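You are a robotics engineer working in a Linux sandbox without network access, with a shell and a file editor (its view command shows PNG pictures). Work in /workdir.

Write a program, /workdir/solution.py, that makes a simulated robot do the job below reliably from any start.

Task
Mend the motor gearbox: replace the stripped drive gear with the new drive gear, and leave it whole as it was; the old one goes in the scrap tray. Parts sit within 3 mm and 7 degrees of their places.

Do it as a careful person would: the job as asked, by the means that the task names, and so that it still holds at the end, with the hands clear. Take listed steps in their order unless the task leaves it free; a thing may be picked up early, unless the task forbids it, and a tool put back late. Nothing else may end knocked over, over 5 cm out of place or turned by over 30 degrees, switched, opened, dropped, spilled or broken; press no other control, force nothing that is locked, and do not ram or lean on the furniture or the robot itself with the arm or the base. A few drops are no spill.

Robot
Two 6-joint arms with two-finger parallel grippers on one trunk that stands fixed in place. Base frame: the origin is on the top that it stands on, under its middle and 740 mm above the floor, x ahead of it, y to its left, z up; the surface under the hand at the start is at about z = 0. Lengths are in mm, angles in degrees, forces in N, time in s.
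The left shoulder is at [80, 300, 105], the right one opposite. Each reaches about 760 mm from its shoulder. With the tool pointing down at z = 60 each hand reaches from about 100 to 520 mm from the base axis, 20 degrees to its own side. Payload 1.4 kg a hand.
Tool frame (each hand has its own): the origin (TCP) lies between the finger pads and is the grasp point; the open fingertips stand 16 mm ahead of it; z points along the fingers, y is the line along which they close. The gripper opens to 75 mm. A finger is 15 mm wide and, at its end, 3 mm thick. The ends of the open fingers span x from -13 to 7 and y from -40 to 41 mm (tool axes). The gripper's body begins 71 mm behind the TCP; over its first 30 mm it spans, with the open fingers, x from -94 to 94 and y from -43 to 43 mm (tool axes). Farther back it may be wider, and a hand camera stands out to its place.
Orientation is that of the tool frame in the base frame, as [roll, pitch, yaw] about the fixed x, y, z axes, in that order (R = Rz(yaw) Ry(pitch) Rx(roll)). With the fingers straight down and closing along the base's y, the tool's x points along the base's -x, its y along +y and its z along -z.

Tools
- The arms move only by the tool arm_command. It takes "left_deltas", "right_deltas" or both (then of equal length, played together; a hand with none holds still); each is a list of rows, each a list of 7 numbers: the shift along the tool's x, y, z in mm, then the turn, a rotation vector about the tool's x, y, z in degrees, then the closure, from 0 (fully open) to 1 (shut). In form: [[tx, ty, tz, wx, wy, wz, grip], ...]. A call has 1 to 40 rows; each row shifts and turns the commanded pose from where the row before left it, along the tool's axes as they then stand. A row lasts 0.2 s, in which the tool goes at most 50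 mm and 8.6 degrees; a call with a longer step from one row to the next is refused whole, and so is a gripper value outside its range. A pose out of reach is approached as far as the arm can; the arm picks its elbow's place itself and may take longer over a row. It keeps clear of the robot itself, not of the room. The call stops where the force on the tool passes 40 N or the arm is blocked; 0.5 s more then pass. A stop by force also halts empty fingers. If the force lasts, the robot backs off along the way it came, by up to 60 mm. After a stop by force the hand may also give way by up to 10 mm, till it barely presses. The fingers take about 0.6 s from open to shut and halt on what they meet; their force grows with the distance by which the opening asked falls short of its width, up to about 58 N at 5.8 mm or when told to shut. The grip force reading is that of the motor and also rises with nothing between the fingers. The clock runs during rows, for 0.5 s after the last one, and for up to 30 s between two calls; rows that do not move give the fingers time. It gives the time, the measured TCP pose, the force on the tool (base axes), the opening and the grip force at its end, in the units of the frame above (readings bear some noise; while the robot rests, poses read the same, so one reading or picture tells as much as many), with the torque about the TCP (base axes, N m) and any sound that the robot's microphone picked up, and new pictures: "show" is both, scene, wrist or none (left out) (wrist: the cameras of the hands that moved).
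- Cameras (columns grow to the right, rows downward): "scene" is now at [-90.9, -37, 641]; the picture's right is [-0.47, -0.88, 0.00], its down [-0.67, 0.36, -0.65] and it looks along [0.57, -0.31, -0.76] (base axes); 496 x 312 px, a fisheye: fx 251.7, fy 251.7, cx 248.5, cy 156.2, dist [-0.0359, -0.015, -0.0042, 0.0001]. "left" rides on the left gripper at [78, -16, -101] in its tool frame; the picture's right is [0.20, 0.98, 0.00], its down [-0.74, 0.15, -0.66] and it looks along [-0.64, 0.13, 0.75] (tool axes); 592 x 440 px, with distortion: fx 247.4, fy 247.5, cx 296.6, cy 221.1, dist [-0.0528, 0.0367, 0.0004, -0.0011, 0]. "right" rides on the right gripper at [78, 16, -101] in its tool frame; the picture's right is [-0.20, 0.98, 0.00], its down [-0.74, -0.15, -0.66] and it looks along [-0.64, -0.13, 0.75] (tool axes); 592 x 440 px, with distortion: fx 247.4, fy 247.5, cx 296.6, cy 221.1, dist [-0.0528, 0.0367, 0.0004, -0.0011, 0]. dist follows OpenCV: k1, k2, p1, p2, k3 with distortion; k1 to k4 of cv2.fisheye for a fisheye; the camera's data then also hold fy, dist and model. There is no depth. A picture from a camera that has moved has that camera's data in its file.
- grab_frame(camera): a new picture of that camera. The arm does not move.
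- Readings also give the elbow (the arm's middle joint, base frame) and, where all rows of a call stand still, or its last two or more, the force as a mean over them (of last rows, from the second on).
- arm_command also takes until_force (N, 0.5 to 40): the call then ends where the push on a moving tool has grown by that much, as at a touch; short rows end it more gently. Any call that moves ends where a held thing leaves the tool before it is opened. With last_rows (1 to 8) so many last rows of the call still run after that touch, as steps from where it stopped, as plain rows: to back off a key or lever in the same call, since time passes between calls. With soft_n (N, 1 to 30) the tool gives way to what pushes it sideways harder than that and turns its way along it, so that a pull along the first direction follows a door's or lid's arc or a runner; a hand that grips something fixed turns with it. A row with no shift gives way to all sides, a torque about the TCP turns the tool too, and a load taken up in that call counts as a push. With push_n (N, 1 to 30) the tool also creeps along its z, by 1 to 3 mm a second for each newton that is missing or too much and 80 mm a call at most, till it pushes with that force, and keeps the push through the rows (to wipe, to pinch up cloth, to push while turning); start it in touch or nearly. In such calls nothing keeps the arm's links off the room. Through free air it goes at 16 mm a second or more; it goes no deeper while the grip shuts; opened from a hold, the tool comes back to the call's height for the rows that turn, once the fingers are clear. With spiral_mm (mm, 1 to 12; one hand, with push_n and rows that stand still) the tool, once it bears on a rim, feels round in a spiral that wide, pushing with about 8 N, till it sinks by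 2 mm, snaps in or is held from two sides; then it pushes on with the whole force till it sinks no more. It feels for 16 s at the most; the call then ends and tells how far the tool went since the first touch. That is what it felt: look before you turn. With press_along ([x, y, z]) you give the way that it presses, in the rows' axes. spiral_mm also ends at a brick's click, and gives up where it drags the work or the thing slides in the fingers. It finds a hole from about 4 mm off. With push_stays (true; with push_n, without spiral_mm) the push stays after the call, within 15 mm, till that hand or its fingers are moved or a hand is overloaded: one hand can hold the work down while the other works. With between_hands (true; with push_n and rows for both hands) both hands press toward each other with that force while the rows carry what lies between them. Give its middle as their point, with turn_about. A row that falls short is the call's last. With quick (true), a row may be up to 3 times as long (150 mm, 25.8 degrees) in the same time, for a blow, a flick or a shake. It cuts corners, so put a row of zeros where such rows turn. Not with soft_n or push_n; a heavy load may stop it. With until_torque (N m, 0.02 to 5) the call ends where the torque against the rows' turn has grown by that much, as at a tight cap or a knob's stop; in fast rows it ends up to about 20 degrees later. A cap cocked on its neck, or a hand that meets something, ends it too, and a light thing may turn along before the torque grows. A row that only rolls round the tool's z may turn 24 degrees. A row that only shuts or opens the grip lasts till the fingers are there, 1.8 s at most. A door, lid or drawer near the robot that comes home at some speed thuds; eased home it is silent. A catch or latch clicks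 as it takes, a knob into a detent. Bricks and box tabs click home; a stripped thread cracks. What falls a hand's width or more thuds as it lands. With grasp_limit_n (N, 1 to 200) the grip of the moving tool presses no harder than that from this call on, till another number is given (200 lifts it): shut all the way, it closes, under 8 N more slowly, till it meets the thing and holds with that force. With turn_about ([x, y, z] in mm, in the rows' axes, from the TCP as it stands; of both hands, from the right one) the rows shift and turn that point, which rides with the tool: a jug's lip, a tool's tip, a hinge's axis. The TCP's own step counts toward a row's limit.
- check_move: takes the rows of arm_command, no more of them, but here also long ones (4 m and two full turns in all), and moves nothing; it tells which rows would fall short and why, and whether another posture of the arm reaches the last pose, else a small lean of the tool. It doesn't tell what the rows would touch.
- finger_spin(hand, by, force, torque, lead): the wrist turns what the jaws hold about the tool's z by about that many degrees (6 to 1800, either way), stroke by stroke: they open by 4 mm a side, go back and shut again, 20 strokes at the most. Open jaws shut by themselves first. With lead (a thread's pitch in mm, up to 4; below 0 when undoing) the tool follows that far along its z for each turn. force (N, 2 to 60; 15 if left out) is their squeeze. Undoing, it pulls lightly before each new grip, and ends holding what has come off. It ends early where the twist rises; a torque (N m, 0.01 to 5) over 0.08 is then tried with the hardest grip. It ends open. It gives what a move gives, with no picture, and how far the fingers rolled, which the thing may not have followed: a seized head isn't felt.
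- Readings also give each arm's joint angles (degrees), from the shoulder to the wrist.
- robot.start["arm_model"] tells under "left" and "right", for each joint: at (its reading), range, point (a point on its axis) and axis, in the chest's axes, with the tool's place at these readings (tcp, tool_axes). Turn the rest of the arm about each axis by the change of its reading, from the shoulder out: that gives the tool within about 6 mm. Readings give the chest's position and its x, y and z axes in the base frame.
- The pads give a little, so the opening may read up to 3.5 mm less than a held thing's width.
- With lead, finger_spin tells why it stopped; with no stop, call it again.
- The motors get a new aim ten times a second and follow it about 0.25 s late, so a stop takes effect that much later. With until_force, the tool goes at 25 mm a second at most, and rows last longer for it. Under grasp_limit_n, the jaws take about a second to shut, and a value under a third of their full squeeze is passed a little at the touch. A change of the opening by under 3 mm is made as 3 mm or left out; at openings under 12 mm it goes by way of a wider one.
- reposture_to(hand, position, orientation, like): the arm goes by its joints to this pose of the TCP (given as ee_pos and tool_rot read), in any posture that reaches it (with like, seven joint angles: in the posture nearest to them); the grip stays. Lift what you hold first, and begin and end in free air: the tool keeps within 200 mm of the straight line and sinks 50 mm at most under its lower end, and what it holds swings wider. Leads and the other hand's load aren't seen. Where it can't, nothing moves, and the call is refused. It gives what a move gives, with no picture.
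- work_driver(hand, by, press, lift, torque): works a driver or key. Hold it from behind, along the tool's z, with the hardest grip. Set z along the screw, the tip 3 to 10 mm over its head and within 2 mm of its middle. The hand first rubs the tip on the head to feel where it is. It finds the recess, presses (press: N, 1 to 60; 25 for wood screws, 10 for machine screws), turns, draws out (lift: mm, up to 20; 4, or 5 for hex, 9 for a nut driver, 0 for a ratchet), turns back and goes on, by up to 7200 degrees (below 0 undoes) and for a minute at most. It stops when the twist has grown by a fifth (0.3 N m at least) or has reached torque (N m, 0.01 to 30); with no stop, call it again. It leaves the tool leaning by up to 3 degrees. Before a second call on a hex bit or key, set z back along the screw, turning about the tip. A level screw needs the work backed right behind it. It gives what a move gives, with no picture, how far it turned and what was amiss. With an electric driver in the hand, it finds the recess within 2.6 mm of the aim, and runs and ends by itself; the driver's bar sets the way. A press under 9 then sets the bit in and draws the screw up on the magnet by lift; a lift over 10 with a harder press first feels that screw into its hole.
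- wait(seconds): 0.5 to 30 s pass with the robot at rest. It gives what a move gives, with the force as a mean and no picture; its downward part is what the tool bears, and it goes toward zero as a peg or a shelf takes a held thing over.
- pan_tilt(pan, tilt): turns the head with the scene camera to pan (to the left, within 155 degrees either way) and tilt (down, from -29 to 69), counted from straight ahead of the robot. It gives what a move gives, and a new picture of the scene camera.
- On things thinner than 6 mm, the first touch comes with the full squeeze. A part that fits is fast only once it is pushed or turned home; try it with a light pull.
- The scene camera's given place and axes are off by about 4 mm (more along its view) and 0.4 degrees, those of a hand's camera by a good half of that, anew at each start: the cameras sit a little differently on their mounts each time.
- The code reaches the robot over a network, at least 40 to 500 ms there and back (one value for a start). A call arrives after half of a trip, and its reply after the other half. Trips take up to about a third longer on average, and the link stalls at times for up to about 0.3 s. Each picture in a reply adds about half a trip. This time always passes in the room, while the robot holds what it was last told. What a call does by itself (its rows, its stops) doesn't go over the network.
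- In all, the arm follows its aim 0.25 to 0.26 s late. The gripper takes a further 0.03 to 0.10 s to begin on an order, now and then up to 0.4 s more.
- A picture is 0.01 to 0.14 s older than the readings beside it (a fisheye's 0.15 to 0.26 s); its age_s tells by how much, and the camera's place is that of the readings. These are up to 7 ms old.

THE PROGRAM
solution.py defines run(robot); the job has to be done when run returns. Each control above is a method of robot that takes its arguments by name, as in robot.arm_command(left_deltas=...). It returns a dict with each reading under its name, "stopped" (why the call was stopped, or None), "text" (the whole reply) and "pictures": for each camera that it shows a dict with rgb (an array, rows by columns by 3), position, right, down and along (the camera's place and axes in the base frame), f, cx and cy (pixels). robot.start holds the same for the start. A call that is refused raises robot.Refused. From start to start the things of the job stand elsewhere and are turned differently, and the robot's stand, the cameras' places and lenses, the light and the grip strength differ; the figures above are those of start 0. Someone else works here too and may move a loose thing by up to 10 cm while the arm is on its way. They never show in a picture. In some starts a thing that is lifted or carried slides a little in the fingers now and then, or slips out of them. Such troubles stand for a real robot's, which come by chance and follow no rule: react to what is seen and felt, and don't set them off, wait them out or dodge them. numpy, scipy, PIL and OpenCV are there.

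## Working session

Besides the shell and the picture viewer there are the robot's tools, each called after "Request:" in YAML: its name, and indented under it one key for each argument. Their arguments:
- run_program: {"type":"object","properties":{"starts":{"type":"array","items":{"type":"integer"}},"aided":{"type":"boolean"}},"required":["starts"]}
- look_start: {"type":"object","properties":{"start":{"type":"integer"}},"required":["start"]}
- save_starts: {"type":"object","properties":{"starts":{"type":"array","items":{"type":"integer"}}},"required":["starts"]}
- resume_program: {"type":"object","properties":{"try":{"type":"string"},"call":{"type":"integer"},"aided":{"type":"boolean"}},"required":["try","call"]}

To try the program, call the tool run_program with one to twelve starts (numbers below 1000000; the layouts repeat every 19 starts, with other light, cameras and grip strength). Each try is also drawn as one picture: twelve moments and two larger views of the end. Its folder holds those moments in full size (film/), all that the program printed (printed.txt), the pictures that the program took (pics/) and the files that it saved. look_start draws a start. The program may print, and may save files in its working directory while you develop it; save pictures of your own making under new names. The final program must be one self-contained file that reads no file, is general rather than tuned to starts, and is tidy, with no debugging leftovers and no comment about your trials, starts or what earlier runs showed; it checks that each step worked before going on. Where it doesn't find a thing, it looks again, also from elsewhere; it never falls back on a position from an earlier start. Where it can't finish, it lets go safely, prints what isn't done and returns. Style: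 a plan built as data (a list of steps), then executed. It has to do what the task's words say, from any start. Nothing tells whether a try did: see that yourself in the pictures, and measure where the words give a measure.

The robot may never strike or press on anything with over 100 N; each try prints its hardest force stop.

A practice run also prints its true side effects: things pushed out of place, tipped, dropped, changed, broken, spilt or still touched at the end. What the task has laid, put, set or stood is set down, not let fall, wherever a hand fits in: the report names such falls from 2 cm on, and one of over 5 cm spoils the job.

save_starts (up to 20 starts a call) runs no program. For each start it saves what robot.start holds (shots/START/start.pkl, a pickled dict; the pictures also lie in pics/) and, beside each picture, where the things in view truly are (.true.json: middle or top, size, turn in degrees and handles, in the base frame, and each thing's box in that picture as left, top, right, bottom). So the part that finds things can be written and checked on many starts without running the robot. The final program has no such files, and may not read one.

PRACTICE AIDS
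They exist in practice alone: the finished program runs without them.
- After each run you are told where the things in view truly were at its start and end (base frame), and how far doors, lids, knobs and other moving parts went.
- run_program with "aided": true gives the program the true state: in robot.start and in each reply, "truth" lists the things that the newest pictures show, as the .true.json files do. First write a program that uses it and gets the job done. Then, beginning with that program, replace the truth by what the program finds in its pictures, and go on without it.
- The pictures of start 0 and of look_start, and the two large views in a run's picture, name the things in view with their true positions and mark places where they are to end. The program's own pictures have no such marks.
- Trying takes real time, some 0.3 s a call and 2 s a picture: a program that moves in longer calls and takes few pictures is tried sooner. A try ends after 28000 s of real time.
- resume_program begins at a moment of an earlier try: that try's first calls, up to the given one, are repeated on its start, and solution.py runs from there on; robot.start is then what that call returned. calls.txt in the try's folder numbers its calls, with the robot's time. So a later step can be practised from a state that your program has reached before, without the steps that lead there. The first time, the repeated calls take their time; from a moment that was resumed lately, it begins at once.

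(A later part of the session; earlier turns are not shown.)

```bash
cd /workdir && cat src/f_arm.py src/g_bench.py
```

```text
# ----------------------------------------------------------------------------- arms

class Mishap(Exception):
    """Something did not go as planned; another try may succeed."""


class Stuck(Exception):
    """The job cannot go on."""


FINGER = np.array([(-50.9, 2.2, -35), (-17.8, 0, 2.2), (-5.3, 0, 16), (5.1, 0, 16),  # its outline, y from the pad
                   (5.7, 2.6, 16.2), (5.9, 7.4, -11.4), (6.1, 20.5, -43)])
FINGERTIP = -5.3, 5.7  # its ends along the tool's x
FINGER_HULLS = (np.array([(-17.8, 0, 2.2), (-5.3, 0, 16), (5.7, 0, 16), (5.7, 2.6, 16.2), (-5.3, 2.6, 16),
                          (5.9, 7.4, -11.4), (5.9, 0, -11.4), (-30, 0, -11.4), (-30, 3, -11.4)]),
                np.array([(5.9, 7.4, -11.4), (5.9, 0, -11.4), (-30, 0, -11.4), (-30, 3, -11.4),
                          (6.3, 26, -56), (6.3, 0, -56), (-66, 0, -56), (-66, 6, -56)]))
PALM = np.array([(x, y, z) for x in (-70, 14) for y in (-70, 70) for z in (-140, -50)], float)
FINGER_BALLS = np.array([(4, 1.5, 14.5, 4.5), (-4, 1.5, 14.5, 4.5), (2, 3, 2, 7), (-14, 2, 2, 6),
                         (1, 5, -14, 10), (-13, 4, -14, 9), (-28, 3, -14, 8), (-4, 10, -35, 16), (-25, 8, -35, 14),
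                         (-45, 4, -35, 12), (-4, 13, -60, 20), (-28, 12, -60, 19), (-52, 11, -57, 19),
                         (-74, 10, -62, 18), (-92, 10, -66, 16)])
BODY_BALLS = np.array([*((x, y, -82, 24) for x in (-80, -54, -28, -2) for y in (-28, 0, 28)),
                       (-44, 0, -125, 45), (-50, 0, -175, 55), (25, 0, -110, 20), (50, 0, -106, 22)])
WRIST = (-45, 0, -165)  # in the tool's frame
FULL_WIDTH = 75.0
JOINTS = [0, 1, 3, 4, 5, 6]
OFFSET_DOUBT = (0.6, 0.7, 0.7, 2.5, 2.2, 2.2)  # degrees between the motors' readings and the links
SLACK_DOUBT = np.array((0.18, 0.12, 0.15, 0.2, 0.2, 0.2))  # and the part of that which comes and goes
SLACK_TRAVEL = np.array((0.6, 15, 15, 15, 1, 1))  # degrees of a joint's motion in which its slack changes
FRICTION = (0.16, 0.41, 0.5, 0.38, 0.25, 0.25)  # degrees by which a joint trails its command
RESERVE = (0, 0, 0, 1.2, 0, 0)  # degrees of a joint's range that are kept for the lead of its command under a load
SMALL_TIPS = np.arange(0, 8, 0.5)  # degrees by which a pose may be missed at the end of a joint's range
STIFFNESS = np.array((80, 80, 80, 10, 10, 10))  # N m a radian


class Arm:
    """One arm: where its tool truly is, and how to get it to a true pose in spite of its soft joints."""

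    def __init__(self, robot, side, belief):
        self.robot, self.side, self.belief = robot, side, belief
        model, chest = robot.start["arm_model"][side], np.array(robot.start["chest position"])
        self.rest, self.limits = np.array(model["at"])[JOINTS], np.array(model["range"])[JOINTS]
        self.points, self.axes = np.array(model["point"])[JOINTS] + chest, unit(np.array(model["axis"])[JOINTS])
        self.tip = frame(model["tcp"] + chest, Rotation.from_matrix(np.array(model["tool_axes"]).T).as_matrix())
        self.outward = 1 if side == "left" else -1
        self.mount = frame((78, -16 * self.outward, -99.5),
                           turn((0, 0, 90 - 11.72 * self.outward)) @ turn((-41.05, 0, 0)))
        self.offsets, self.shift = belief.add(OFFSET_DOUBT), belief.add((3, 3, 3))
        self.tilt, self.reach, self.slack = belief.add((0.6, 0.6)), belief.add((1, 1, 1)), belief.add(SLACK_DOUBT)
        self.servo = Belief()
        self.friction, self.droop, self.load = (self.servo.add(doubt) for doubt in ([0.1] * 6, [0.15] * 6, [0.0]))
        self.servo.mean[self.friction] = FRICTION
        self.joints, self.opening = None, FULL_WIDTH
        self.held, self.held_width, self.spread = None, 0.0, FULL_WIDTH  # and the opening that lets it go
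        self.offers, self.snapped = False, False
        self.note(robot.start)
        self.aim = self.reading
        self.lever = self.chain(self.joints)[1][:3]

    def chain(self, joints):
        """The tool's pose at these joint angles, and its motion for a degree of each."""
        pose, points, axes = np.eye(4), np.empty((6, 3)), np.empty((6, 3))
        for i, (point, axis) in enumerate(zip(self.points, self.axes)):
            points[i], axes[i] = pose[:3, :3] @ point + pose[:3, 3], pose[:3, :3] @ axis
            rotation = turn(axis * (joints[i] - self.rest[i]))
            pose = pose @ frame(point - rotation @ point, rotation)
        pose = pose @ self.tip
        return pose, np.vstack([np.radians(cross(axes, pose[:3, 3] - points)).T, axes.T])

    def solve(self, pose, joints):
        """The joint angles of a pose, from near `joints`; None where there are none."""
        scale = np.array((1, 1, 1, 3, 3, 3))
        for _ in range(25):
            reached, motion = self.chain(joints)
            miss, motion = scale * gap_between(reached, pose), scale[:, None] * motion
            if np.linalg.norm(miss) < 0.01:
                return joints
            step = np.linalg.solve(motion.T @ motion + 0.003 * np.eye(6), motion.T @ miss)
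            joints = joints + step * min(1, 25 / np.abs(step).max())
        return None

    def errors(self, state):
        """What takes the readings to the truth: joint offsets, a frame before the arm and one after it."""
        tilt = nudge(np.r_[0, 0, 0, state[self.tilt], 0])
        foot = frame(self.tip[:3, 3] + state[self.shift] - self.lever @ state[self.offsets])
        return state[self.offsets] + state[self.slack], foot @ tilt @ frame(-self.tip[:3, 3]), frame(state[self.reach])

    def pose(self, state=None, joints=None):
        offsets, before, after = self.errors(self.belief.mean if state is None else state)
        return before @ self.chain((self.joints if joints is None else joints) + offsets)[0] @ after

    def blocks(self):
        return np.r_[self.offsets, self.shift, self.tilt, self.reach, self.slack]

    def joints_for(self, pose, near=None, margin=1.0, tips=(0,)):
        """The readings at which the tool truly has this pose, tipped outward by the first of `tips` that will do."""
        course = self.polar(pose[:3, 3])[0]
        if near is None:
            swing = self.polar(carry(pose, WRIST))[0]
            wrist = turn((0, 0, -swing)) @ pose[:3, :3] @ tool_axes(0, 90).T
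            pitch, yaw, roll = Rotation.from_matrix(wrist).as_euler("YXZ", degrees=True)
            near = np.array((0, 15, 100, 65 + pitch, 90, 0)) + self.outward * np.array((-swing, 0, 0, 0, yaw, roll))
        offsets, before, after = self.errors(self.belief.mean)
        for tip in tips:
            tipped = frame(pose[:3, 3], turn(-tip * bearing(course + 90)) @ pose[:3, :3])
            joints = self.solve(inverse(before) @ tipped @ inverse(after), near + offsets)
            if joints is not None and (np.abs(joints - offsets - self.limits.mean(axis=1))
                                       < np.ptp(self.limits, axis=1) / 2 - RESERVE - margin).all():
                return joints - offsets
        return None

    def polar(self, point):
        """A point's heading from the arm's foot, and its distance."""
        away = point[:2] - self.points[0, :2]
        return heading(away), float(np.linalg.norm(away))

    def note(self, reply):
        side, before = self.side, self.joints
        self.reading = frame(reply[f"{side}_ee_pos"],
                             Rotation.from_euler("xyz", reply[f"{side}_tool_rot"], degrees=True).as_matrix())
        rough = np.array(reply[f"{side}_joint angles"])[JOINTS]
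        fine = self.solve(self.reading, rough)
        self.joints = rough if fine is None else fine
        self.width, self.force = reply[f"{side}_grip_width"], np.array(reply[f"{side}_contact_force"])
        self.picture = reply["pictures"].get(side)
        self.snapped |= "snap" in reply["text"]
        if before is not None:
            self.belief.fade(self.slack, 0.97 * np.exp(-np.abs(self.joints - before) / SLACK_TRAVEL), SLACK_DOUBT)

    def send(self, aims, look):
        """Plays commanded poses, one to a row."""
        closure = float(np.clip(1 - self.opening / FULL_WIDTH, 0, 1))
        for first in range(0, len(aims), 40):
            poses = [self.aim, *aims[first:first + 40]]
            steps = (inverse(before) @ after for before, after in zip(poses, poses[1:]))
            rows = [[*step[:3, 3].tolist(), *turn_of(step[:3, :3]).tolist(), closure] for step in steps]
            try:
                reply = self.robot.arm_command(**{f"{self.side}_deltas": rows},
                                               show="wrist" if look and first + 40 >= len(aims) else "none")
            except self.robot.Refused as refusal:
                raise Mishap(f"a move of the {self.side} hand was refused: {refusal}") from refusal
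            self.note(reply)
            stopped, short = reply["stopped"], "out of reach" in reply["text"]
            self.aim = self.reading if stopped else self.slack_aim() if short else poses[-1]
            if self.slipped():
                raise Mishap(f"the {self.held.name} slipped from the fingers")
            if stopped or short:
                raise Mishap(f"the {self.side} hand halted: {stopped or 'out of reach'}")

    def slipped(self):
        return self.held is not None and abs(self.width - self.held_width) > 3.5

    def bear(self, weight):
        """From now on the hand bears about this weight."""
        self.servo.fade(self.load, 0.0, 0.2 * weight)
        self.servo.mean[self.load] = weight

    def lead(self, joints, lean):
        """How far each joint's command must lead it, for a unit of each of the servo's figures."""
        give = self.chain(joints)[1][2] * np.degrees(np.degrees(1e-3)) / STIFFNESS
        return np.c_[np.diag(lean), np.eye(6), give]

    def command(self, joints, lean, press=0.0):
        lead = self.lead(joints, lean)
        return np.clip(joints + lead @ self.servo.mean - lead[:, -1] * press, *self.limits.T)

    def slack_aim(self):
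        """The commanded pose under which the arm stays where it is."""
        return self.chain(self.command(self.joints, np.zeros(6)))[0]

    def through(self, poses):
        """The joint angles from here through these true poses."""
        path = [self.joints]
        for pose in poses:
            path.append(self.joints_for(pose, path[-1], tips=SMALL_TIPS))
            if path[-1] is None:
                raise Mishap(f"the {self.side} hand cannot reach {pose[:3, 3].round()}")

    def play(self, rows, press=None, look=True):
        """Goes through joint angles, one to a row, pressing down by `press` newtons in each."""
        aims, lean, start = [], np.zeros(6), self.joints
        pushes = np.broadcast_to(0 if press is None else press, len(rows))
        for before, joints, push in zip([start, *rows], rows, pushes):
            lean = np.clip(lean + (joints - before) / 0.1, -1, 1)
            aims.append(self.chain(self.command(joints, lean, push))[0])
        self.send(aims, look)
        if press is None:
            self.servo.blur(self.droop, 0.06 + 0.015 * np.minimum(np.abs(rows[-1] - start), 10))
            self.servo.observe(self.lead(rows[-1], lean), self.command(rows[-1], lean) - self.joints,
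                               np.where(np.abs(lean) > 0.9, 0.13, 0.5))

    def follow(self, path, pace=35.0, press=None, look=True):
        """Follows a path of joint angles, easing in and out; it ends pressing down by `press` newtons."""
        poses = [self.chain(joints)[0] for joints in path]
        ends = np.cumsum([0, *(span(a, b) for a, b in zip(poses, poses[1:]))])
        marks = [0.0]
        while marks[-1] < ends[-1]:
            done, left = marks[-1], ends[-1] - marks[-1]
            marks.append(done + min(pace, 5 + 0.8 * done, 1.2 + 0.45 * left))
        if press:
            press, marks = np.r_[np.zeros(len(marks) - 1), press / 2, press], marks + 2 * marks[-1:]
        self.play(np.array([np.interp(marks[1:], ends, column) for column in path.T]).T, press, look)

    def go(self, goal, **options):
        """Takes the tool straight to a true pose."""
        start = self.pose()
        shares = np.linspace(0, 1, 2 + int(span(start, goal) / 8))[1:]
        self.follow(self.through([toward(start, goal, share) for share in shares]), **options)

    def balls(self, width):
        """Balls that hold the hand with some room to spare: their middles in the tool's frame, and their radii."""
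        fingers = [(FINGER_BALLS + (0, width / 2, 0, 0)) * (1, side, 1, 1) for side in (1, -1)]
        return np.vstack([*fingers, BODY_BALLS, (*carry(self.mount, (0, 0, -12)), 27)])

    def grip(self, width, look=True):
        """Lets the joints go slack where they are, then opens or shuts the fingers."""
        self.opening = width
        self.send([self.slack_aim()] * 4, look)

    def snap(self):
        """A picture from where the hand now rests."""
        if self.picture is None:
            self.picture = self.robot.grab_frame(camera=self.side)["pictures"][self.side]
        return self.picture

    def blinds(self, width, back):
        """The fingers and the palm as convex bodies; `back` takes the tool's frame to a camera's."""
        hulls = [(hull + (0, width / 2, 0)) * (1, side, 1) for hull in FINGER_HULLS for side in (1, -1)]
        return [ConvexHull(carry(back, hull)).equations - (0, 0, 0, 1.2) for hull in [*hulls, PALM]]

    def view(self):
        return View(self.snap(), self.eye(), self.blinds(self.width, inverse(self.mount)))

    def eye(self, state=None):
        return self.pose(state) @ self.mount

    def find_mount(self, rng):
        """Finds how the camera sits on the hand from the outline of the open fingers."""
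        view, points, runs, lines = View(self.snap(), self.eye()), [], [], []
        for side in (1, -1):
            corners = (FINGER + (0, self.width / 2, 0)) * (1, side, 1)
            for start, end in zip(corners, corners[1:]):
                count = 2 + int(np.linalg.norm(end - start) / 3)
                points += [start + (end - start) * (i + 0.5) / count for i in range(count)]
                runs += [(start - end) * side / count] * count
                lines += [len(lines)] * count
        steps, lines = np.tile((0.5, 0, 0), (len(lines), 1)), np.array(lines)

        def see(poses):
            return Edges(view, carry(poses[0], points), runs @ poses[0][:3, :3].T, steps, 0 * lines, lines)

        def place(values):
            return [inverse(self.mount @ nudge(values))]

        mean, cov = np.zeros(6), np.diag((2.5, 2.5, 2.5, 0.25, 0.25, 0.25)) ** 2
        fit = max((refine(view, see, place, mean, cov, search(view, see, place, mean, cov, rng)) for _ in range(2)),
                  key=lambda fit: fit.found[0])
        if fit.found[0] > 0.65:
            self.mount = self.mount @ nudge(fit.values)
        return fit.found[0] > 0.65


class Head:
    """The scene camera."""
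    held = None

    def __init__(self, robot, belief):
        self.robot, self.belief, self.picture = robot, belief, robot.start["pictures"]["scene"]
        self.block = belief.add((4, 4, 6, 0.4, 0.4, 0.4))

    def aim_at(self, point):
        away = np.asarray(point) - self.picture["position"]
        tilt = np.degrees(np.arctan2(-away[2], np.hypot(*away[:2])))
        self.picture = self.robot.pan_tilt(pan=heading(away), tilt=float(min(tilt, 68)))["pictures"]["scene"]
        self.picture = self.robot.grab_frame(camera="scene")["pictures"]["scene"]

    def blocks(self):
        return self.block

    def eye(self, state=None):
        axes = Rotation.from_matrix(np.array([self.picture[key] for key in ("right", "down", "along")]).T)
        state = self.belief.mean if state is None else state
        return frame(self.picture["position"], axes.as_matrix()) @ nudge(state[self.block])

    def view(self):
        return View(self.picture, self.eye())



# ----------------------------------------------------------------------------- the bench as it is seen

ENOUGH = 40  # pixels of edge from which a thing can be judged
SURE = 0.45  # the share of them that must be borne out for a new place to be believed
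FAINT = 0.3  # the share below which a thing is left out of a fit
GONE = 0.12  # and the share below which it has gone from its place
GIVE = 45  # mm by which a rolling part may push the leaflet back
NUDGES = [(SURE, flat(6, 4), 0.1)]  # the share below which a wider doubt is tried, that doubt, the gain it must bring
SLIDES = [(0.7, (4, 0.5, 4, 5, 5, 1), 0.15), (FAINT, (10, 1, 10, 12, 12, 3), 0.25)]


class Lost(Mishap):
    """A thing is not where it was believed to be."""

    def __init__(self, thing, sign="is not where it was"):
        super().__init__(f"the {thing.name} {sign}")
        self.thing = thing


class Bench:
    """The arms, the head and the things, kept up to date by every picture."""

    def __init__(self, robot):
        self.belief, self.rng = Belief(), np.random.default_rng(0)
        self.arms = [Arm(robot, side, self.belief) for side in ("left", "right")]
        self.head = Head(robot, self.belief)
        self.things = things = {name: Thing(name, self.belief) for name in SHAPES}
        self.seen = {}
        things["rest"].put(things["board"], frame((7.7, 62.3, 0)), flat(2))
        things["leaflet"].put(things["easel"], frame(UP * 2, turn((62, 0, 0))), flat(0.1))
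        for name in STANCES:
            self.mount(things[name], things["spares" if name == "new gear" else "case"])

    def mount(self, part, parent):
        """Takes a part to be in its socket."""
        doubt = {"armature": (0.3, 0.3, 0.1, 0.5, 0.5, 0.02), "cover": flat(0.4, 0.7), "coil": flat(1.2)}
        part.put(parent, frame(SOCKETS[part.name, parent.name].place), doubt.get(part.name, flat(0.4)))

    def known(self):
        return [thing for thing in self.things.values() if thing.known()]

    def other(self, arm):
        return self.arms[arm is self.arms[0]]

    def nearest(self, point):
        return sorted(self.arms, key=lambda arm: arm.polar(point)[1])

    def sockets(self, part):
        """The things that have a socket for a part, each with the part's pose in it."""
        parents = (thing for thing in self.known() if socket_of(part, thing))
        return {parent: parent.pose() @ frame(socket_of(part, parent).place) for parent in parents}

    def obstacles(self):
        """The things at rest with their poses; a missing part counts as being in each of its sockets."""
        for thing in self.things.values():
            if thing.seat is None:
                yield from ((thing, pose) for pose in self.sockets(thing).values())
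            elif thing.known() and not thing.in_hand():
                yield thing, thing.pose()

    def backdrop(self, things):
        """The shapes and poses of things among which a missing one is sought; the leaflet as far back as it may be."""
        return [(thing.shape, thing.pose() @ frame(-UP * GIVE * (thing.name == "leaflet"))) for thing in things]

    def floors(self, points):
        """For each point, the thing over whose floor it is (None for the table), and that floor's height."""
        under, heights = np.full(len(points), None), np.zeros(len(points))
        for name, (height, *half) in FLOORS.items():
            thing = self.things[name]
            if thing.known():
                on = (np.abs(carry(inverse(thing.pose()), points)[:, :2]) < half).all(axis=1)
                under[on], heights[on] = thing, height
        return under, heights

    def adopt(self, thing, pose):
        """Takes a missing thing to be at the pose that a search has found."""
        if thing.name not in STANCES:
            return thing.put(None, upright(*pose[:2, 3], heading(pose[:3, 0])), flat(8, 6))
        fitter = self.nearest(self.things["case"].pose()[:3, 3])[0]
        outward = bearing(fitter.polar(pose[:3, 3])[0])
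        if thing.name not in ONE_WAY_UP and pose[:3, 2] @ (UP - 0.4 * outward) < 0:
            pose = thing.turned(pose, (180, 0, 0))
        is_round = not STANCES[thing.name][0].period
        for parent, place in self.sockets(thing).items():
            gap = gap_between(place, pose)
            if np.linalg.norm(gap[:3]) < 3.5 and (lean_of(pose) if is_round else np.linalg.norm(gap[3:])) < 7:
                return self.mount(thing, parent)
        if is_round:
            pose = thing.turned(pose, UP * heading(-pose[2, :2]))
        stance, foot = footing(thing.name, pose)
        height, doubt = self.floors(foot[None, :3, 3])[1][0], (3, 3, 2, 4, 4, 4 * bool(stance.period) + 0.02)
        if lean_of(foot) < 7 and foot[2, 3] < height + 3:
            foot, doubt = upright(*foot[:2, 3], heading(foot[:3, 0]), height), flat(3, 4 * bool(stance.period))
        thing.put(None, foot @ stance.pose(), doubt, inverse(stance.pose()))
        return self.shove_easel(thing)

    def shove_easel(self, part):
        """The light easel slides back from a part that rolls against it, and from the fingers that take that part."""
        easel, leaflet = self.things["easel"], self.things["leaflet"]
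        if easel.known():
            local = carry(inverse(leaflet.pose()) @ part.pose(), part.outline)
            depth = 14 - local[np.abs(local[:, 0]) < easel.radius, 2].min(initial=np.inf)
            if 0 < depth < GIVE + 20:
                easel.put(None, easel.pose() @ frame((0, 1.1 * depth, 0)), easel.doubt)

    def in_view(self, view):
        back = inverse(view.eye)
        outlines = {thing: carry(back @ thing.pose(), thing.outline) for thing in self.known()}
        return [thing for thing, points in outlines.items()
                if (view.inside(view.project(points), -30) & (points[:, 2] > 20)).any()]

    def fit(self, camera, view, things):
        """Fits the camera's and the things' places to a picture, within their doubts."""
        chosen = np.unique(np.concatenate([camera.blocks(), *(thing.blocks() for thing in things)]))
        shapes = [thing.shape for thing in things]

        def place(values):
            state = self.belief.mean.copy()
            state[chosen] = values
            back = inverse(camera.eye(state))
            return [back @ thing.pose(state) for thing in things]

        def see(poses):
            return sight(view, shapes, poses)

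        mean, cov = self.belief.part(chosen)
        return chosen, refine(view, see, place, mean, cov, search(view, see, place, mean, cov, self.rng))

    def correct(self, camera, view, things, slides):
        """Corrects the belief by a picture; loose things may have been nudged, and the held one if it `slides`."""
        chosen, fit = self.fit(camera, view, things)
        freed = set()
        for i in np.argsort(-fit.shown):
            thing = things[i]
            for below, doubt, gain in NUDGES if thing.loose() else SLIDES * (slides and thing.in_hand()):
                if fit.shown[i] > ENOUGH and fit.found[i] < below:
                    cov = self.belief.cov.copy()
                    self.belief.blur(thing.block, doubt)
                    other = self.fit(camera, view, things)[1]
                    if other.found[i] > max(fit.found[i] + gain, SURE) and other.score() > fit.score():
                        fit = other
                        freed.add(thing)
                    else:
                        self.belief.cov = cov
        self.seen = {thing: found for thing, shown, found in zip(things, fit.shown, fit.found) if shown > ENOUGH}
        present = [thing for thing in things if self.seen.get(thing, 1) > FAINT]
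        if present and len(present) < len(things):
            chosen, fit = self.fit(camera, view, present)
        if present and fit.found @ fit.shown > SURE * fit.shown.sum():
            self.belief.learn(chosen, fit.values, fit.cov)
            for part in freed & {arm.held for arm in self.arms}:
                part.put(part.parent, part.seat_on(part.parent), part.doubt, part.pivot)

    def look(self, camera, slides=True):
        """Learns from a camera's newest picture, and gives it with the things that are known to be in it."""
        view, self.seen = camera.view(), {}
        if camera.held:
            camera.held.put(camera, camera.held.seat, camera.held.doubt, camera.held.pivot)
        for arm in self.arms:
            if arm.offers and arm is not camera:
                view.blinds += arm.blinds(arm.width, inverse(view.eye) @ arm.pose())
        things = [thing for thing in self.in_view(view) if thing.lineage()[0].name != "easel"]
        if things:
            self.correct(camera, view, things, slides)
        view.eye = camera.eye()
        view.scene = [(shape, inverse(view.eye) @ pose) for shape, pose in self.backdrop(self.in_view(view))]
        return view
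```

```bash
cd /workdir && cat src/h_search.py src/i_plan.py
```

```text
# ----------------------------------------------------------------------------- the search for a missing thing

TILE = 80  # pixels within which a thing's look is taken to stay the same
CLOSE = 330  # mm within which a picture tells how a part lies
PROMISING, LIKELY, CERTAIN = 1.0, 3.0, 6.0  # scores of a lead
YAWS = {"tray": range(0, 90, 10), "easel": range(-129, -50, 3)}  # the tray is square, and the easel faces the robot
LOOKALIKES = {"cover": 180 * np.eye(3), "ratchet": [(180, 0, 0)],  # turns after which a thing looks much the same
              "case": [(0, 0, yaw) for yaw in range(0, 360, 15)], "board": [(0, 0, 180)],
              "spares": [(0, 0, yaw) for yaw in (90, 180, 270)]}


@dataclass
class Lead:
    """A pose that a missing thing may have, with what the pictures say of it."""
    pose: np.ndarray
    centre: np.ndarray
    score: float
    witnesses: int  # pictures from close by that bear it out


class Search:
    """Goes through the pictures taken since a thing went missing, and keeps the best leads."""

    def __init__(self, bench, thing):
        self.bench, self.thing, self.is_part = bench, thing, thing.name in STANCES
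        self.views, self.leads, self.inspected = [], [], []
        riders = [other for other in bench.things.values() if thing in other.lineage()[:-1]]
        self.shapes = [other.shape for other in [thing, *riders]]
        self.seats = [np.eye(4), *(other.seat_on(thing) for other in riders)]
        spin = 15 if thing.name == "cover" else 0.02
        self.doubt = (6, 6, 6, 15, 15, spin) if self.is_part else (8, 8, 4, 0.4, 0.4, 6)
        self.hints = [] if thing.last_seen is None else [thing.last_seen] + [
            pose for pose in bench.sockets(thing).values() if np.linalg.norm((pose - thing.last_seen)[:2, 3]) < 60]

    def attitudes(self):
        """The poses, a few degrees apart, in which the thing's middle may be over a point of a level face."""
        if not self.is_part:
            return [upright(0, 0, yaw) for yaw in YAWS.get(self.thing.name, range(0, 360, 10))]
        poses, step = [], 15 if self.thing.height > 100 else 30
        for stance in STANCES[self.thing.name]:
            poses += [upright(0, 0, yaw) @ stance.pose() for yaw in range(0, stance.period or 1, step)]
            if not stance.period and self.thing.height < 20:
                poses += [frame(UP * 0.7 * self.thing.radius, turn(42 * bearing(yaw))) @ stance.pose()
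                          for yaw in range(0, 360, 60)]
        return [shifted(pose, self.thing.centre(pose) * (-1, -1, 0)) for pose in poses]

    def grounds(self):
        """Points all over each face that the thing may rest on, with the thing to which that face belongs."""
        (x0, x1), (y0, y1) = REGIONS.get(self.thing.name, TABLE)
        points = np.stack(np.meshgrid(np.arange(x0, x1, 2.0), np.arange(y0, y1, 2.0), [0.0]), axis=-1).reshape(-1, 3)
        under, heights = self.bench.floors(points)
        for floor in dict.fromkeys(under) if self.is_part else [None]:
            on = under == floor
            yield floor, points[on] + UP * heights[on, None]
            if floor is self.bench.things["case"]:
                yield floor, points[on] + UP * 64

    def guesses(self, view):
        """The poses at which a picture looks most like the thing."""
        back, attitudes, guesses = inverse(view.eye), self.attitudes(), []
        size = self.thing.radius
        for floor, points in self.grounds():
            local = carry(back, points + UP * min(size, self.thing.height / 2))
            pixels, distance = view.project(local), np.linalg.norm(local, axis=1)
            gaps = np.clip(size * view.focal[0] / distance / 6, 2, 5).round()
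            steep = distance < 1.9 * view.eye[2, 3]
            kept = np.flatnonzero(steep & (local[:, 2] > 0.3 * distance) & view.inside(pixels))
            kept = kept[np.unique(pixels[kept] // (0.8 * gaps[kept, None]) @ (1, 1000), return_index=True)[1]]
            kept = kept[~view.hides(local[kept])]
            tiles = pixels[kept] // TILE @ (1, 1000)
            under = [(floor.shape, back @ floor.pose())] if floor else []
            for tile in set(tiles):
                spots, gap = points[kept[tiles == tile]], np.median(gaps[kept[tiles == tile]]).round()
                here = (self.best_spot(view, under, attitude, spots, gap) for attitude in attitudes)
                guesses += sorted(here, key=lambda guess: -guess[0])[:2 if self.is_part else 6]
        return [pose for _, pose in sorted(guesses, key=lambda guess: -guess[0])[:10]]

    def best_spot(self, view, under, attitude, spots, gap):
        """Of some spots near one another, the one at which the picture is most like the thing in this attitude."""
        back, centre = inverse(view.eye), spots.mean(axis=0)
        edges = self.see(view, under, back @ shifted(attitude, centre))
        weight = edges.length * np.clip(np.linalg.norm(edges.step, axis=1), 0, 0.5)
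        if weight.sum() < 4:
            return -1.0, attitude
        chosen = self.bench.rng.choice(len(weight), 80, p=weight / weight.sum())
        moves = edges.slopes[chosen] @ (back[:3, :3] @ (spots - centre).T)
        scores = edges.likeness(view, moves.transpose(2, 0, 1), gap, chosen).mean(axis=1)
        return scores.max() * min(weight.sum(), 60) ** 0.25, shifted(attitude, spots[scores.argmax()])

    def see(self, view, scene, pose):
        bodies = [(shape, pose @ seat) for shape, seat in zip(self.shapes, self.seats)] + scene
        edges = sight(view, *zip(*bodies), len(self.shapes))
        edges.body[:] = 0
        return edges

    def judge(self, pose, level=False):
        """Fits the thing, from near a pose, to the nearest pictures that have it in view."""
        middle, results = self.thing.middle, []
        places = {view: carry(inverse(view.eye), self.thing.centre(pose)) for view in self.views}
        views = sorted((view for view, place in places.items() if place[2] > 30 and view.inside(view.project(place), 0)
                        and not view.hides(place[None])[0]), key=lambda view: np.linalg.norm(places[view]))
        doubt = np.minimum(self.doubt, (6, 6, 3, 0.5, 0.5, 15)) if level else self.doubt
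        mean, cov = np.zeros(6), np.diag(np.square(doubt))

        def moved(values):
            return pose @ middle @ nudge(values) @ inverse(middle)

        for view in views[:4]:
            def place(values):
                return [inverse(view.eye) @ moved(values)]

            def see(poses):
                return self.see(view, view.scene, poses[0])

            starts = [mean] * self.is_part + [search(view, see, place, mean, cov, self.bench.rng)]
            fit = max((refine(view, see, place, mean, cov, start) for start in starts), key=Fit.score)
            results.append((*fit.weakest, np.linalg.norm(places[view])))
            mean, cov = fit.values, 2 * fit.cov + np.diag(np.minimum(doubt, 1.5) ** 2)
        shown, found, distance = np.reshape(results, (-1, 3)).T
        score = np.sqrt(shown) @ (found - (0.35 if self.is_part else 0.25))
        witnesses = np.count_nonzero((shown > 25) & (found > 0.4) & (distance < CLOSE))
        return Lead(moved(mean), self.thing.centre(moved(mean)), score, witnesses)

    def plausible(self, pose):
        """Does the thing at this pose rest on something, and not sink into it?"""
        if not self.is_part or any(np.linalg.norm(self.thing.centre(pose) - self.thing.centre(place)) < 4
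                                   for place in self.bench.sockets(self.thing).values()):
            return True
        skin = carry(pose, self.thing.outline)
        core = self.thing.centre(pose) + (skin - self.thing.centre(pose)) / 4
        gaps = [(skin[:, 2].min(), core[:, 2].mean())]
        for shape, place in self.bench.backdrop(self.bench.known()):
            local = [carry(inverse(place), points) for points in (skin, core)]
            gaps += [(solid.distance(local[0]).min(), solid.distance(local[1]).mean()) for solid in shape]
        outer, inner = np.min(gaps, axis=0)
        return -4.5 < outer < 7 and inner > -1

    def add(self, view):
        """Weighs the old leads, the hints and new guesses against one more picture."""
        self.views.append(view)
        leads = [self.judge(pose) for pose in [*self.hints, *(lead.pose for lead in self.leads), *self.guesses(view)]]
        if leads:
            best = max(leads, key=lambda lead: lead.score).pose
            leads += [self.judge(self.thing.turned(best, by)) for by in LOOKALIKES.get(self.thing.name, ())]
        self.leads = []
        for lead in sorted(leads, key=lambda lead: -lead.score):
            if lead.score and len(self.leads) < 4 and self.plausible(lead.pose) and not self.near(lead.centre, 15):
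                self.leads.append(lead)

    def near(self, point, within):
        return [lead for lead in self.leads if np.linalg.norm(lead.centre - point) < within]

    def best(self, score):
        return self.leads[0] if self.leads and self.leads[0].score > score else None

    def settled(self, witnesses=2):
        lead = self.best(CERTAIN if self.is_part else LIKELY)
        return lead is not None and (not self.is_part or lead.witnesses >= witnesses)

    def verdict(self):
        """The pose of the best lead; that of a part is set level if the pictures allow this nearly as well."""
        lead = self.leads[0]
        up = lead.pose[2, :3] * np.sign(lead.pose[2, 2])
        if not self.is_part or up[2] < 0.4:
            return lead.pose
        tilt = np.degrees(np.arccos(min(up[2], 1))) * unit(cross(UP, up))
        level = self.judge(self.thing.turned(lead.pose, tilt), level=True)
        return level.pose if level.score > 0.75 * lead.score else lead.pose

    def hunch(self):
        """The place of the best lead for a part that has not yet been looked at from close by, or None."""
        for lead in self.leads if self.is_part and len(self.inspected) < 8 else ():
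            if lead.score > PROMISING and all(np.linalg.norm(lead.centre - old) > 30 for old in self.inspected):
                self.inspected.append(lead.centre)
                return lead.centre
        return None


# ----------------------------------------------------------------------------- grasps, places and routes

ROOM = 24  # mm kept between a travelling hand and anything else
MARGINS = (10, 5, 0)  # mm to spare where a hand works: the most that can be had is taken
JAW_GAPS = 18, 10  # mm by which the open fingers are wider than a part, and that in a cramped place
CRAMPED_PITCHES = 100, 48, 110  # further pitches for a small part in a cramped place
BACK_OFF = 55  # mm from which one hand comes straight in to take a part from the other
COURSES = np.outer((0, 15, 30, 50, 70, 90, 100, 108), (1, -1)).ravel()[1:]  # of the fingers, from the arm's own heading
ATTITUDES = [*((0, pitch) for pitch in (44, 52, 70, 88)), *product((95, -95), (100, 112, 124))]  # course and pitch
LOOKOUTS = ((85, 130), (72, 120), (78, 170), (58, 110), (70, 200), (58, 235))  # pitch and height of a hand that looks


@dataclass(frozen=True)
class Grasp:
    """In a part's frame: the tool, and a frame between the pads with x along the fingers' course and y across it."""
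    tool: np.ndarray
    pivot: np.ndarray
    width: float
    spread: float

    def backed(self, by):
        return self.tool @ frame((0, 0, -by))


def grasp_of(stance, grip, course, pitch, gap=JAW_GAPS[0]):
    course += grip.course
    axes, back = tool_axes(course, pitch), inverse(stance.pose()) @ frame((grip.along, 0, 0))
    place = -axes @ (1, 0, 14)
    place[2] = grip.toe - min(axes[2] @ (x, 0, 16) for x in FINGERTIP)
    return Grasp(back @ frame(place, axes), back @ upright(0, 0, course, grip.toe + 4), grip.width,
                 min(grip.width + gap, FULL_WIDTH))


def hold_of(arm):
    """The grasp by which a hand holds its part."""
    return Grasp(inverse(arm.held.seat_on(arm)), arm.held.pivot, arm.held_width, arm.spread)


def toe_of(tool):
    """The height of the fingertips."""
    return min(carry(tool, (x, 0, 16))[2] for x in FINGERTIP)


def parking(arm):
    """Where a hand waits: up, drawn in and off the middle of the table."""
    course = 45 if arm.side == "left" else -13
    return frame(np.r_[arm.points[0, :2], 245] + 220 * bearing(course), tool_axes(course, 58))


def placed(balls, poses):
    """All the balls at all the poses."""
    return np.vstack([np.c_[carry(pose, balls[:, :3]), balls[:, 3]] for pose in poses])


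def body_of(part):
    """Points all over a part, as balls in its frame."""
    points = np.vstack([part.outline * (share, share, 1) for share in (1, 0.5)])
    return np.c_[points, np.zeros(len(points))]


def gap_of(balls, others):
    return (cdist(balls[:, :3], others[:, :3]) - balls[:, 3:] - others[:, 3]).min()


def axes_of(first, second):
    """Axes with x along `first`, and y toward `second`."""
    third = unit(cross(first, second))
    return np.c_[unit(first), cross(third, unit(first)), third]


class Planner:
    """Chooses among the ways of doing a thing one that is within reach and clear of all that is known."""

    def __init__(self, bench):
        self.bench = bench

    def load(self, arm):
        """Balls, in the tool's frame, that hold the hand and what it carries."""
        balls = [arm.balls(width) for width in (arm.width, arm.opening or arm.width)]
        return np.vstack(balls + [placed(body_of(arm.held), [arm.held.seat_on(arm)])] if arm.held else balls)

    def room(self, arm, balls, without=None, floor=None):
        """The least gap between an arm's balls and all but the thing `without`; or all that is higher than `floor`."""
        middles, other = balls[:, :3], self.bench.other(arm)
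        gaps = [solid.distance(middles) - 10 for solid in OFF_LIMITS]
        if floor is None:
            blind = not all(self.bench.things[name].known() for name in FIXTURES)
            gaps.append(middles[:, 2] - 180 * blind)
        if other.offers:
            theirs = placed(self.load(other), [other.pose()])
            gaps.append((cdist(middles, theirs[:, :3]) - theirs[:, 3]).min(axis=1))
        else:
            waits = parking(other)
            gaps.append(PARKED_ARM.distance(carry(inverse(upright(*waits[:2, 3], course_of(waits))), middles)))
        for thing, pose in self.bench.obstacles():
            if thing is not without:
                local = carry(inverse(pose), middles)
                gaps += [solid.distance(local) for solid in thing.shape
                         if floor is None or abs(pose[2, 2]) < 0.98 or carry(pose, UP * solid.z1)[2] > floor + 1]
        return (np.min(gaps, axis=0) - balls[:, 3]).min()

    def rise(self, part, pose, grasp):
        """How far the hand goes straight down to, and up from, a part at this pose."""
        rises = [30, carry(pose, part.outline)[:, 2].max() + 15 - toe_of(pose @ grasp.tool)]
        for parent, place in self.bench.sockets(part).items():
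            if np.linalg.norm((place - pose)[:2, 3]) < 15:
                rises.append(socket_of(part, parent).stops[0] + 10 - pose[2, 3])
        return max(rises)

    def suits(self, arm, part, pose, grasp, margin):
        """Can the open hand go straight down to the part at this pose, and up again?"""
        if not 160 + 4 * margin < arm.polar(pose[:3, 3])[1] < 720:
            return False
        poses = [above(pose @ grasp.tool, height) for height in np.linspace(0, self.rise(part, pose, grasp), 5)]
        balls, floor = placed(arm.balls(grasp.spread), poses), carry(pose, part.outline)[:, 2].min()
        return ((balls[:, 2] - balls[:, 3]).min() > floor - 4.5 and self.room(arm, balls, part, floor) > margin - 3
                and arm.joints_for(poses[0], margin=2 + 0.4 * margin) is not None
                and arm.joints_for(poses[-1], margin=1 + 0.4 * margin, tips=(0, 4 - 0.4 * margin)) is not None)

    def holds(self, part, pose, margin, every):
        """The arms and grasps that can take a part at this pose; of grasps that differ only in spin, one or `every`."""
        stance, foot = footing(part.name, pose)
        grips = stance.grips if margin == 0 or stance is not STANCES[part.name][0] else stance.grips[:1]
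        pitches = dict.fromkeys(stance.pitches + CRAMPED_PITCHES * (margin == 0 and part.height < 20))
        for grip, pitch, arm in product(grips, pitches, self.bench.nearest(pose[:3, 3])):
            courses = [] if stance.period else arm.polar(pose[:3, 3])[0] - heading(foot[:3, 0]) + COURSES
            grasps = (grasp_of(stance, grip, course, pitch, JAW_GAPS[margin == 0]) for course in [*courses, 0, 180])
            fitting = (grasp for grasp in grasps if self.suits(arm, part, pose, grasp, margin))
            yield from ((arm, grasp) for grasp in islice(fitting, None if every or stance.period else 1))

    def spots(self, arm, part, parent):
        """Free places for a part on a thing's floor or on the table, in that thing's frame, the handiest first."""
        height, *half = FLOORS[parent.name] if parent else (0, 150, 500)
        counts = (np.array(half) - part.radius - 8) // 14
        spots = np.stack(np.meshgrid(*(14 * np.arange(-count, count + 1) for count in counts), [height]), axis=-1)
        spots = spots.reshape(-1, 3) + (0 if parent else (300, 0, 0))
        places, free = carry(pose_of(parent), spots), []
        reaches = {other: np.linalg.norm(places[:, :2] - other.points[0, :2], axis=1) for other in self.bench.arms}
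        if parent is None:
            costs = sum(np.abs(reach - 330) for reach in reaches.values())
        elif parent.name == "board":
            to_case = np.linalg.norm(places - self.bench.things["case"].pose()[:3, 3], axis=1)
            costs = np.abs(reaches[arm] - 290) + to_case * (0.5 if part.height < 20 else -0.3)
        else:
            costs = np.linalg.norm(spots[:, :2], axis=1)
        for i in np.argsort(costs):
            column = np.array([(*places[i] + UP * z, part.radius) for z in (5, part.height)])
            if all(np.linalg.norm(spots[i] - spot) > 22 for spot in free) and self.room(arm, column, part, height) > 14:
                free.append(spots[i])
            if len(free) == (36 if parent else 12):
                break
        return free

    def route(self, arm, goal):
        """Joint angles along the lowest clear way to a pose."""
        end, balls, routes = arm.joints_for(goal, tips=SMALL_TIPS), self.load(arm), []
        if end is None:
            raise Mishap(f"the {arm.side} hand cannot reach {goal[:3, 3].round()}")
        at_ends = self.room(arm, placed(balls, [arm.pose(), goal]))
        for height in range(int(min(arm.pose()[2, 3], goal[2, 3])), 340, 15):
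            knots = [arm.joints, self.raised(arm, arm.pose(), height), self.raised(arm, goal, height), end]
            if any(knot is None for knot in knots):
                continue
            legs = [np.linspace(a, b, 2 + int(np.abs(b - a).max() / 1.5)) for a, b in zip(knots, knots[1:])]
            up, across, down = (self.room(arm, placed(balls, [arm.pose(joints=at) for at in leg])) for leg in legs)
            if min(up, down) > min(3, at_ends - 3) and across > min(3, at_ends - 1):
                routes.append((min(across, min(up, down) + max(0, ROOM + 3 - at_ends), ROOM), np.vstack(legs)))
                if routes[-1][0] == ROOM:
                    break
        if not routes:
            raise Mishap(f"the {arm.side} hand has no clear way to {goal[:3, 3].round()}")
        return max(routes, key=lambda route: route[0] // 3)[1]

    @staticmethod
    def raised(arm, pose, height):
        """Joint angles that have the tool over this pose at `height` or more, tipped if need be."""
        course, reach = arm.polar(pose[:3, 3])
        lift = max(0, height - pose[2, 3])
        outward = bearing(course) * np.clip(220 - reach, 0, lift)
        return arm.joints_for(shifted(pose, UP * lift + outward), tips=range(0, 46, 3))

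    def vantage(self, arm, point, aside):
        """A clear pose from which the hand's camera has a point in plain view, or None."""
        course, balls = arm.polar(point)[0] + aside, self.load(arm)
        for (pitch, height), ahead in product(LOOKOUTS, (24, 16, 29, 8)):
            pose = frame(UP * height, tool_axes(course, pitch))
            eye = carry(pose, arm.mount[:3, 3])
            back = (eye[2] - point[2]) / np.tan(np.radians(pitch - ahead)) + eye @ bearing(course)
            pose = shifted(pose, point * (1, 1, 0) - bearing(course) * back)
            if (arm.polar(pose[:3, 3])[1] > 170 and arm.joints_for(pose, margin=3) is not None
                    and self.room(arm, placed(balls, [pose])) > ROOM):
                return pose
        return None


class Errand:
    """Chooses the next step that brings a part nearer to its target."""

    def __init__(self, planner, part, target):
        self.planner, self.bench, self.part, self.target = planner, planner.bench, part, target
        if part.name == "armature" and part.strayed:  # on its rest it can be gripped anew in the proper way
            self.target = planner.bench.things["rest"]
        self.stances, self.board = STANCES[part.name], planner.bench.things["board"]
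        self.spots, self.finals = cache(planner.spots), cache(self.grasps_that_finish)

    def steps(self):
        """Steps of the best kind that can be done, as (skill, arguments): each by another grasp."""
        part, held = self.part, self.part.in_hand()
        holds = cache(lambda margin, every: [(part.parent, hold_of(part.parent))] if held
                      else list(self.planner.holds(part, part.pose(), margin, every)))
        for sequel in (self.as_it_was, self.direct, self.relay, self.tip_over, self.turn_over):
            every, any_found = sequel == self.turn_over or (sequel == self.as_it_was and self.keeps_spin()), False
            for margin in MARGINS:
                for arm, grasp in holds(margin, every):
                    for step in islice(sequel(arm, grasp, margin), 1):
                        any_found = True
                        yield step if held else ("take", arm, part, grasp)
            if any_found:
                return

    def keeps_spin(self):
        return self.target.name == "case"

    def puts(self, arm, grasp, margin, parent, courses, stance=None):
        """The ways to put the part on `parent` by this grasp; with no `courses`, turned as it was."""
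        part, base, socket, stance = self.part, pose_of(parent), socket_of(self.part, parent), stance or self.stances[0]
        tool = stance.pose() @ grasp.tool
        if tool[2, 2] > -0.6 or part.name == "armature" and (stance is self.stances[0]) != bool(socket):
            return
        for spot in [socket.place] if socket else self.spots(arm, part, parent):
            away = arm.polar(carry(base, spot))[0] - heading(base[:3, 0]) - course_of(tool)
            for yaw in [0] if courses is None else away + courses:
                seat = upright(*spot[:2], yaw, spot[2]) @ stance.pose()
                if self.planner.suits(arm, part, base @ seat, grasp, margin) and (
                        socket or self.planner.room(arm, placed(body_of(part), [base @ seat]), part, spot[2]) > 10):
                    yield "put", arm, parent, seat

    def as_it_was(self, arm, grasp, margin):
        """Straight to the target: on the case turned as it was, elsewhere with the hand turned but little."""
        return self.puts(arm, grasp, margin, self.target, None if self.keeps_spin() else COURSES[:7]) if margin else ()

    def direct(self, arm, grasp, margin):
        """Straight to the target, with any spin that makes no difference."""
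        spin_matters = self.keeps_spin() and self.stances[0].period
        return self.puts(arm, grasp, margin, self.target, None if spin_matters else COURSES)

    def grasps_that_finish(self, stance):
        """The arms and grasps by which the part can go straight to the target from this stance."""
        grasps = [grasp_of(stance, stance.grips[0], course, pitch)
                  for pitch in stance.pitches for course in ((0, 180) if stance.period else (0,))]
        return [(arm, grasp) for arm, grasp in product(self.bench.arms, grasps) if any(self.direct(arm, grasp, 3))]

    def leads_on(self, stance, pose):
        for arm, grasp in self.finals(stance):
            spins = [0] if stance.period else arm.polar(pose[:3, 3])[0] - heading(pose[:3, 0]) + COURSES[:5]
            if any(self.planner.suits(arm, self.part, pose @ upright(0, 0, spin), grasp, 5) for spin in spins):
                return True
        return False

    def relay(self, arm, grasp, margin):
        """To a place from which the other hand or another grasp can take it on."""
        for stance, parent in product(self.stances[:1 + (self.part.height > 50)], (None, self.board)):
            for step in self.puts(arm, grasp, margin, parent, COURSES, stance) if self.finals(stance) else ():
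                if self.leads_on(stance, pose_of(parent) @ step[-1]):
                    yield step

    def lay(self, arm, grasp, margin):
        """To a free spot of the table, as low as the hand can get it; what leans will then lie down."""
        seats = []
        for (course, pitch), spot in product(ATTITUDES, self.spots(arm, self.part, None)):
            pose = frame(rotation=tool_axes(arm.polar(spot)[0] + course, pitch)) @ inverse(grasp.tool)
            lowest = min(carry(pose, self.part.outline)[:, 2].min(), toe_of(pose @ grasp.tool) - 1.5)
            seats.append(shifted(pose, spot - (*self.part.centre(pose)[:2], lowest)))
        for seat in sorted(seats, key=lambda seat: round(self.part.centre(seat)[2])):
            if self.planner.suits(arm, self.part, seat, grasp, margin):
                yield "put", arm, None, seat

    def tip_over(self, arm, grasp, margin):
        """Down so that it tips upright, if this grasp cannot stand it so."""
        if self.part.name == "armature" or any(self.puts(arm, grasp, margin, None, COURSES[:5])):
            return ()
        limit = 55 if self.part.height < 20 else 30
        return (step for step in self.lay(arm, grasp, margin) if lean_of(step[-1]) < limit)

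    def asides(self, arm, grasp):
        """The ways to put the held part out of the way: in a socket off the case, standing free, or as it will lie."""
        parents = [*(thing for thing in self.bench.sockets(self.part) if thing.name != "case"), self.board, None]
        for margin, parent in product(MARGINS, parents):
            yield from self.puts(arm, grasp, margin, parent, COURSES)
        yield from self.lay(arm, grasp, 0)

    def turn_over(self, arm, grasp, margin):
        """To the other hand, which takes it by a grasp that can stand it upright."""
        other, stance = self.bench.other(arm), self.stances[0]
        if self.part.name == "armature" or grasp.tool[2, 2] < -0.75:
            return
        mine = np.vstack([placed(arm.balls(grasp.width), [grasp.tool]),
                          placed(arm.balls(grasp.spread), [grasp.backed(by) for by in (0, 15, 30)])])
        seconds = []
        for grip, course, pitch in product(stance.grips, range(0, 360, stance.period or 30), {*stance.pitches, 52}):
            second = grasp_of(stance, grip, course, pitch)
            sight_line = np.linspace(carry(second.tool, other.mount[:3, 3]), second.pivot[:3, 3], 8)[:-2]
            theirs = np.vstack([placed(other.balls(second.width), [second.tool]), np.c_[sight_line, np.full(6, 4)],
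                                placed(other.balls(second.spread), [second.backed(by) for by in (0, 15, 30)])])
            seconds.append((min(gap_of(mine, theirs), 12) - 0.5 * stance.grips.index(grip), second))
        for gap, second in sorted(seconds, key=lambda pair: -pair[0])[:12]:
            if gap > margin / 2 - 1:
                yield from (("hand_over", arm, second, pose) for pose in self.meetings(arm, grasp, second, margin))

    def meetings(self, arm, grasp, second, margin):
        """Poses of the part in free air at which both hands can work on it."""
        other, ours, theirs = self.bench.other(arm), grasp.tool[:3, 2], second.tool[:3, 2]
        for dip, swing, x, z in product((45, 70, 20, 0), (0, 20, -20), (300, 240), (270, 220)):
            across, onward = turn(UP * swing) @ (0, -arm.outward, 0), tool_axes(swing, dip)[:, 2]
            rotation = axes_of(across, onward) @ axes_of(ours - theirs, ours + theirs).T
            pose = frame((x, 0, z) - rotation @ second.pivot[:3, 3], rotation)
            tools = [(hand, pose @ each.backed(by))
                     for hand, each in ((arm, grasp), (other, second)) for by in (0, BACK_OFF)]
            if ((pose @ second.tool @ other.mount)[2, 2] < 0.25
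                    and all(hand.joints_for(tool, margin=5 + margin) is not None for hand, tool in tools)
                    and all(self.planner.room(hand, placed(hand.balls(FULL_WIDTH), [tool]), self.part) > ROOM
                            for hand, tool in tools)):
                yield pose
```

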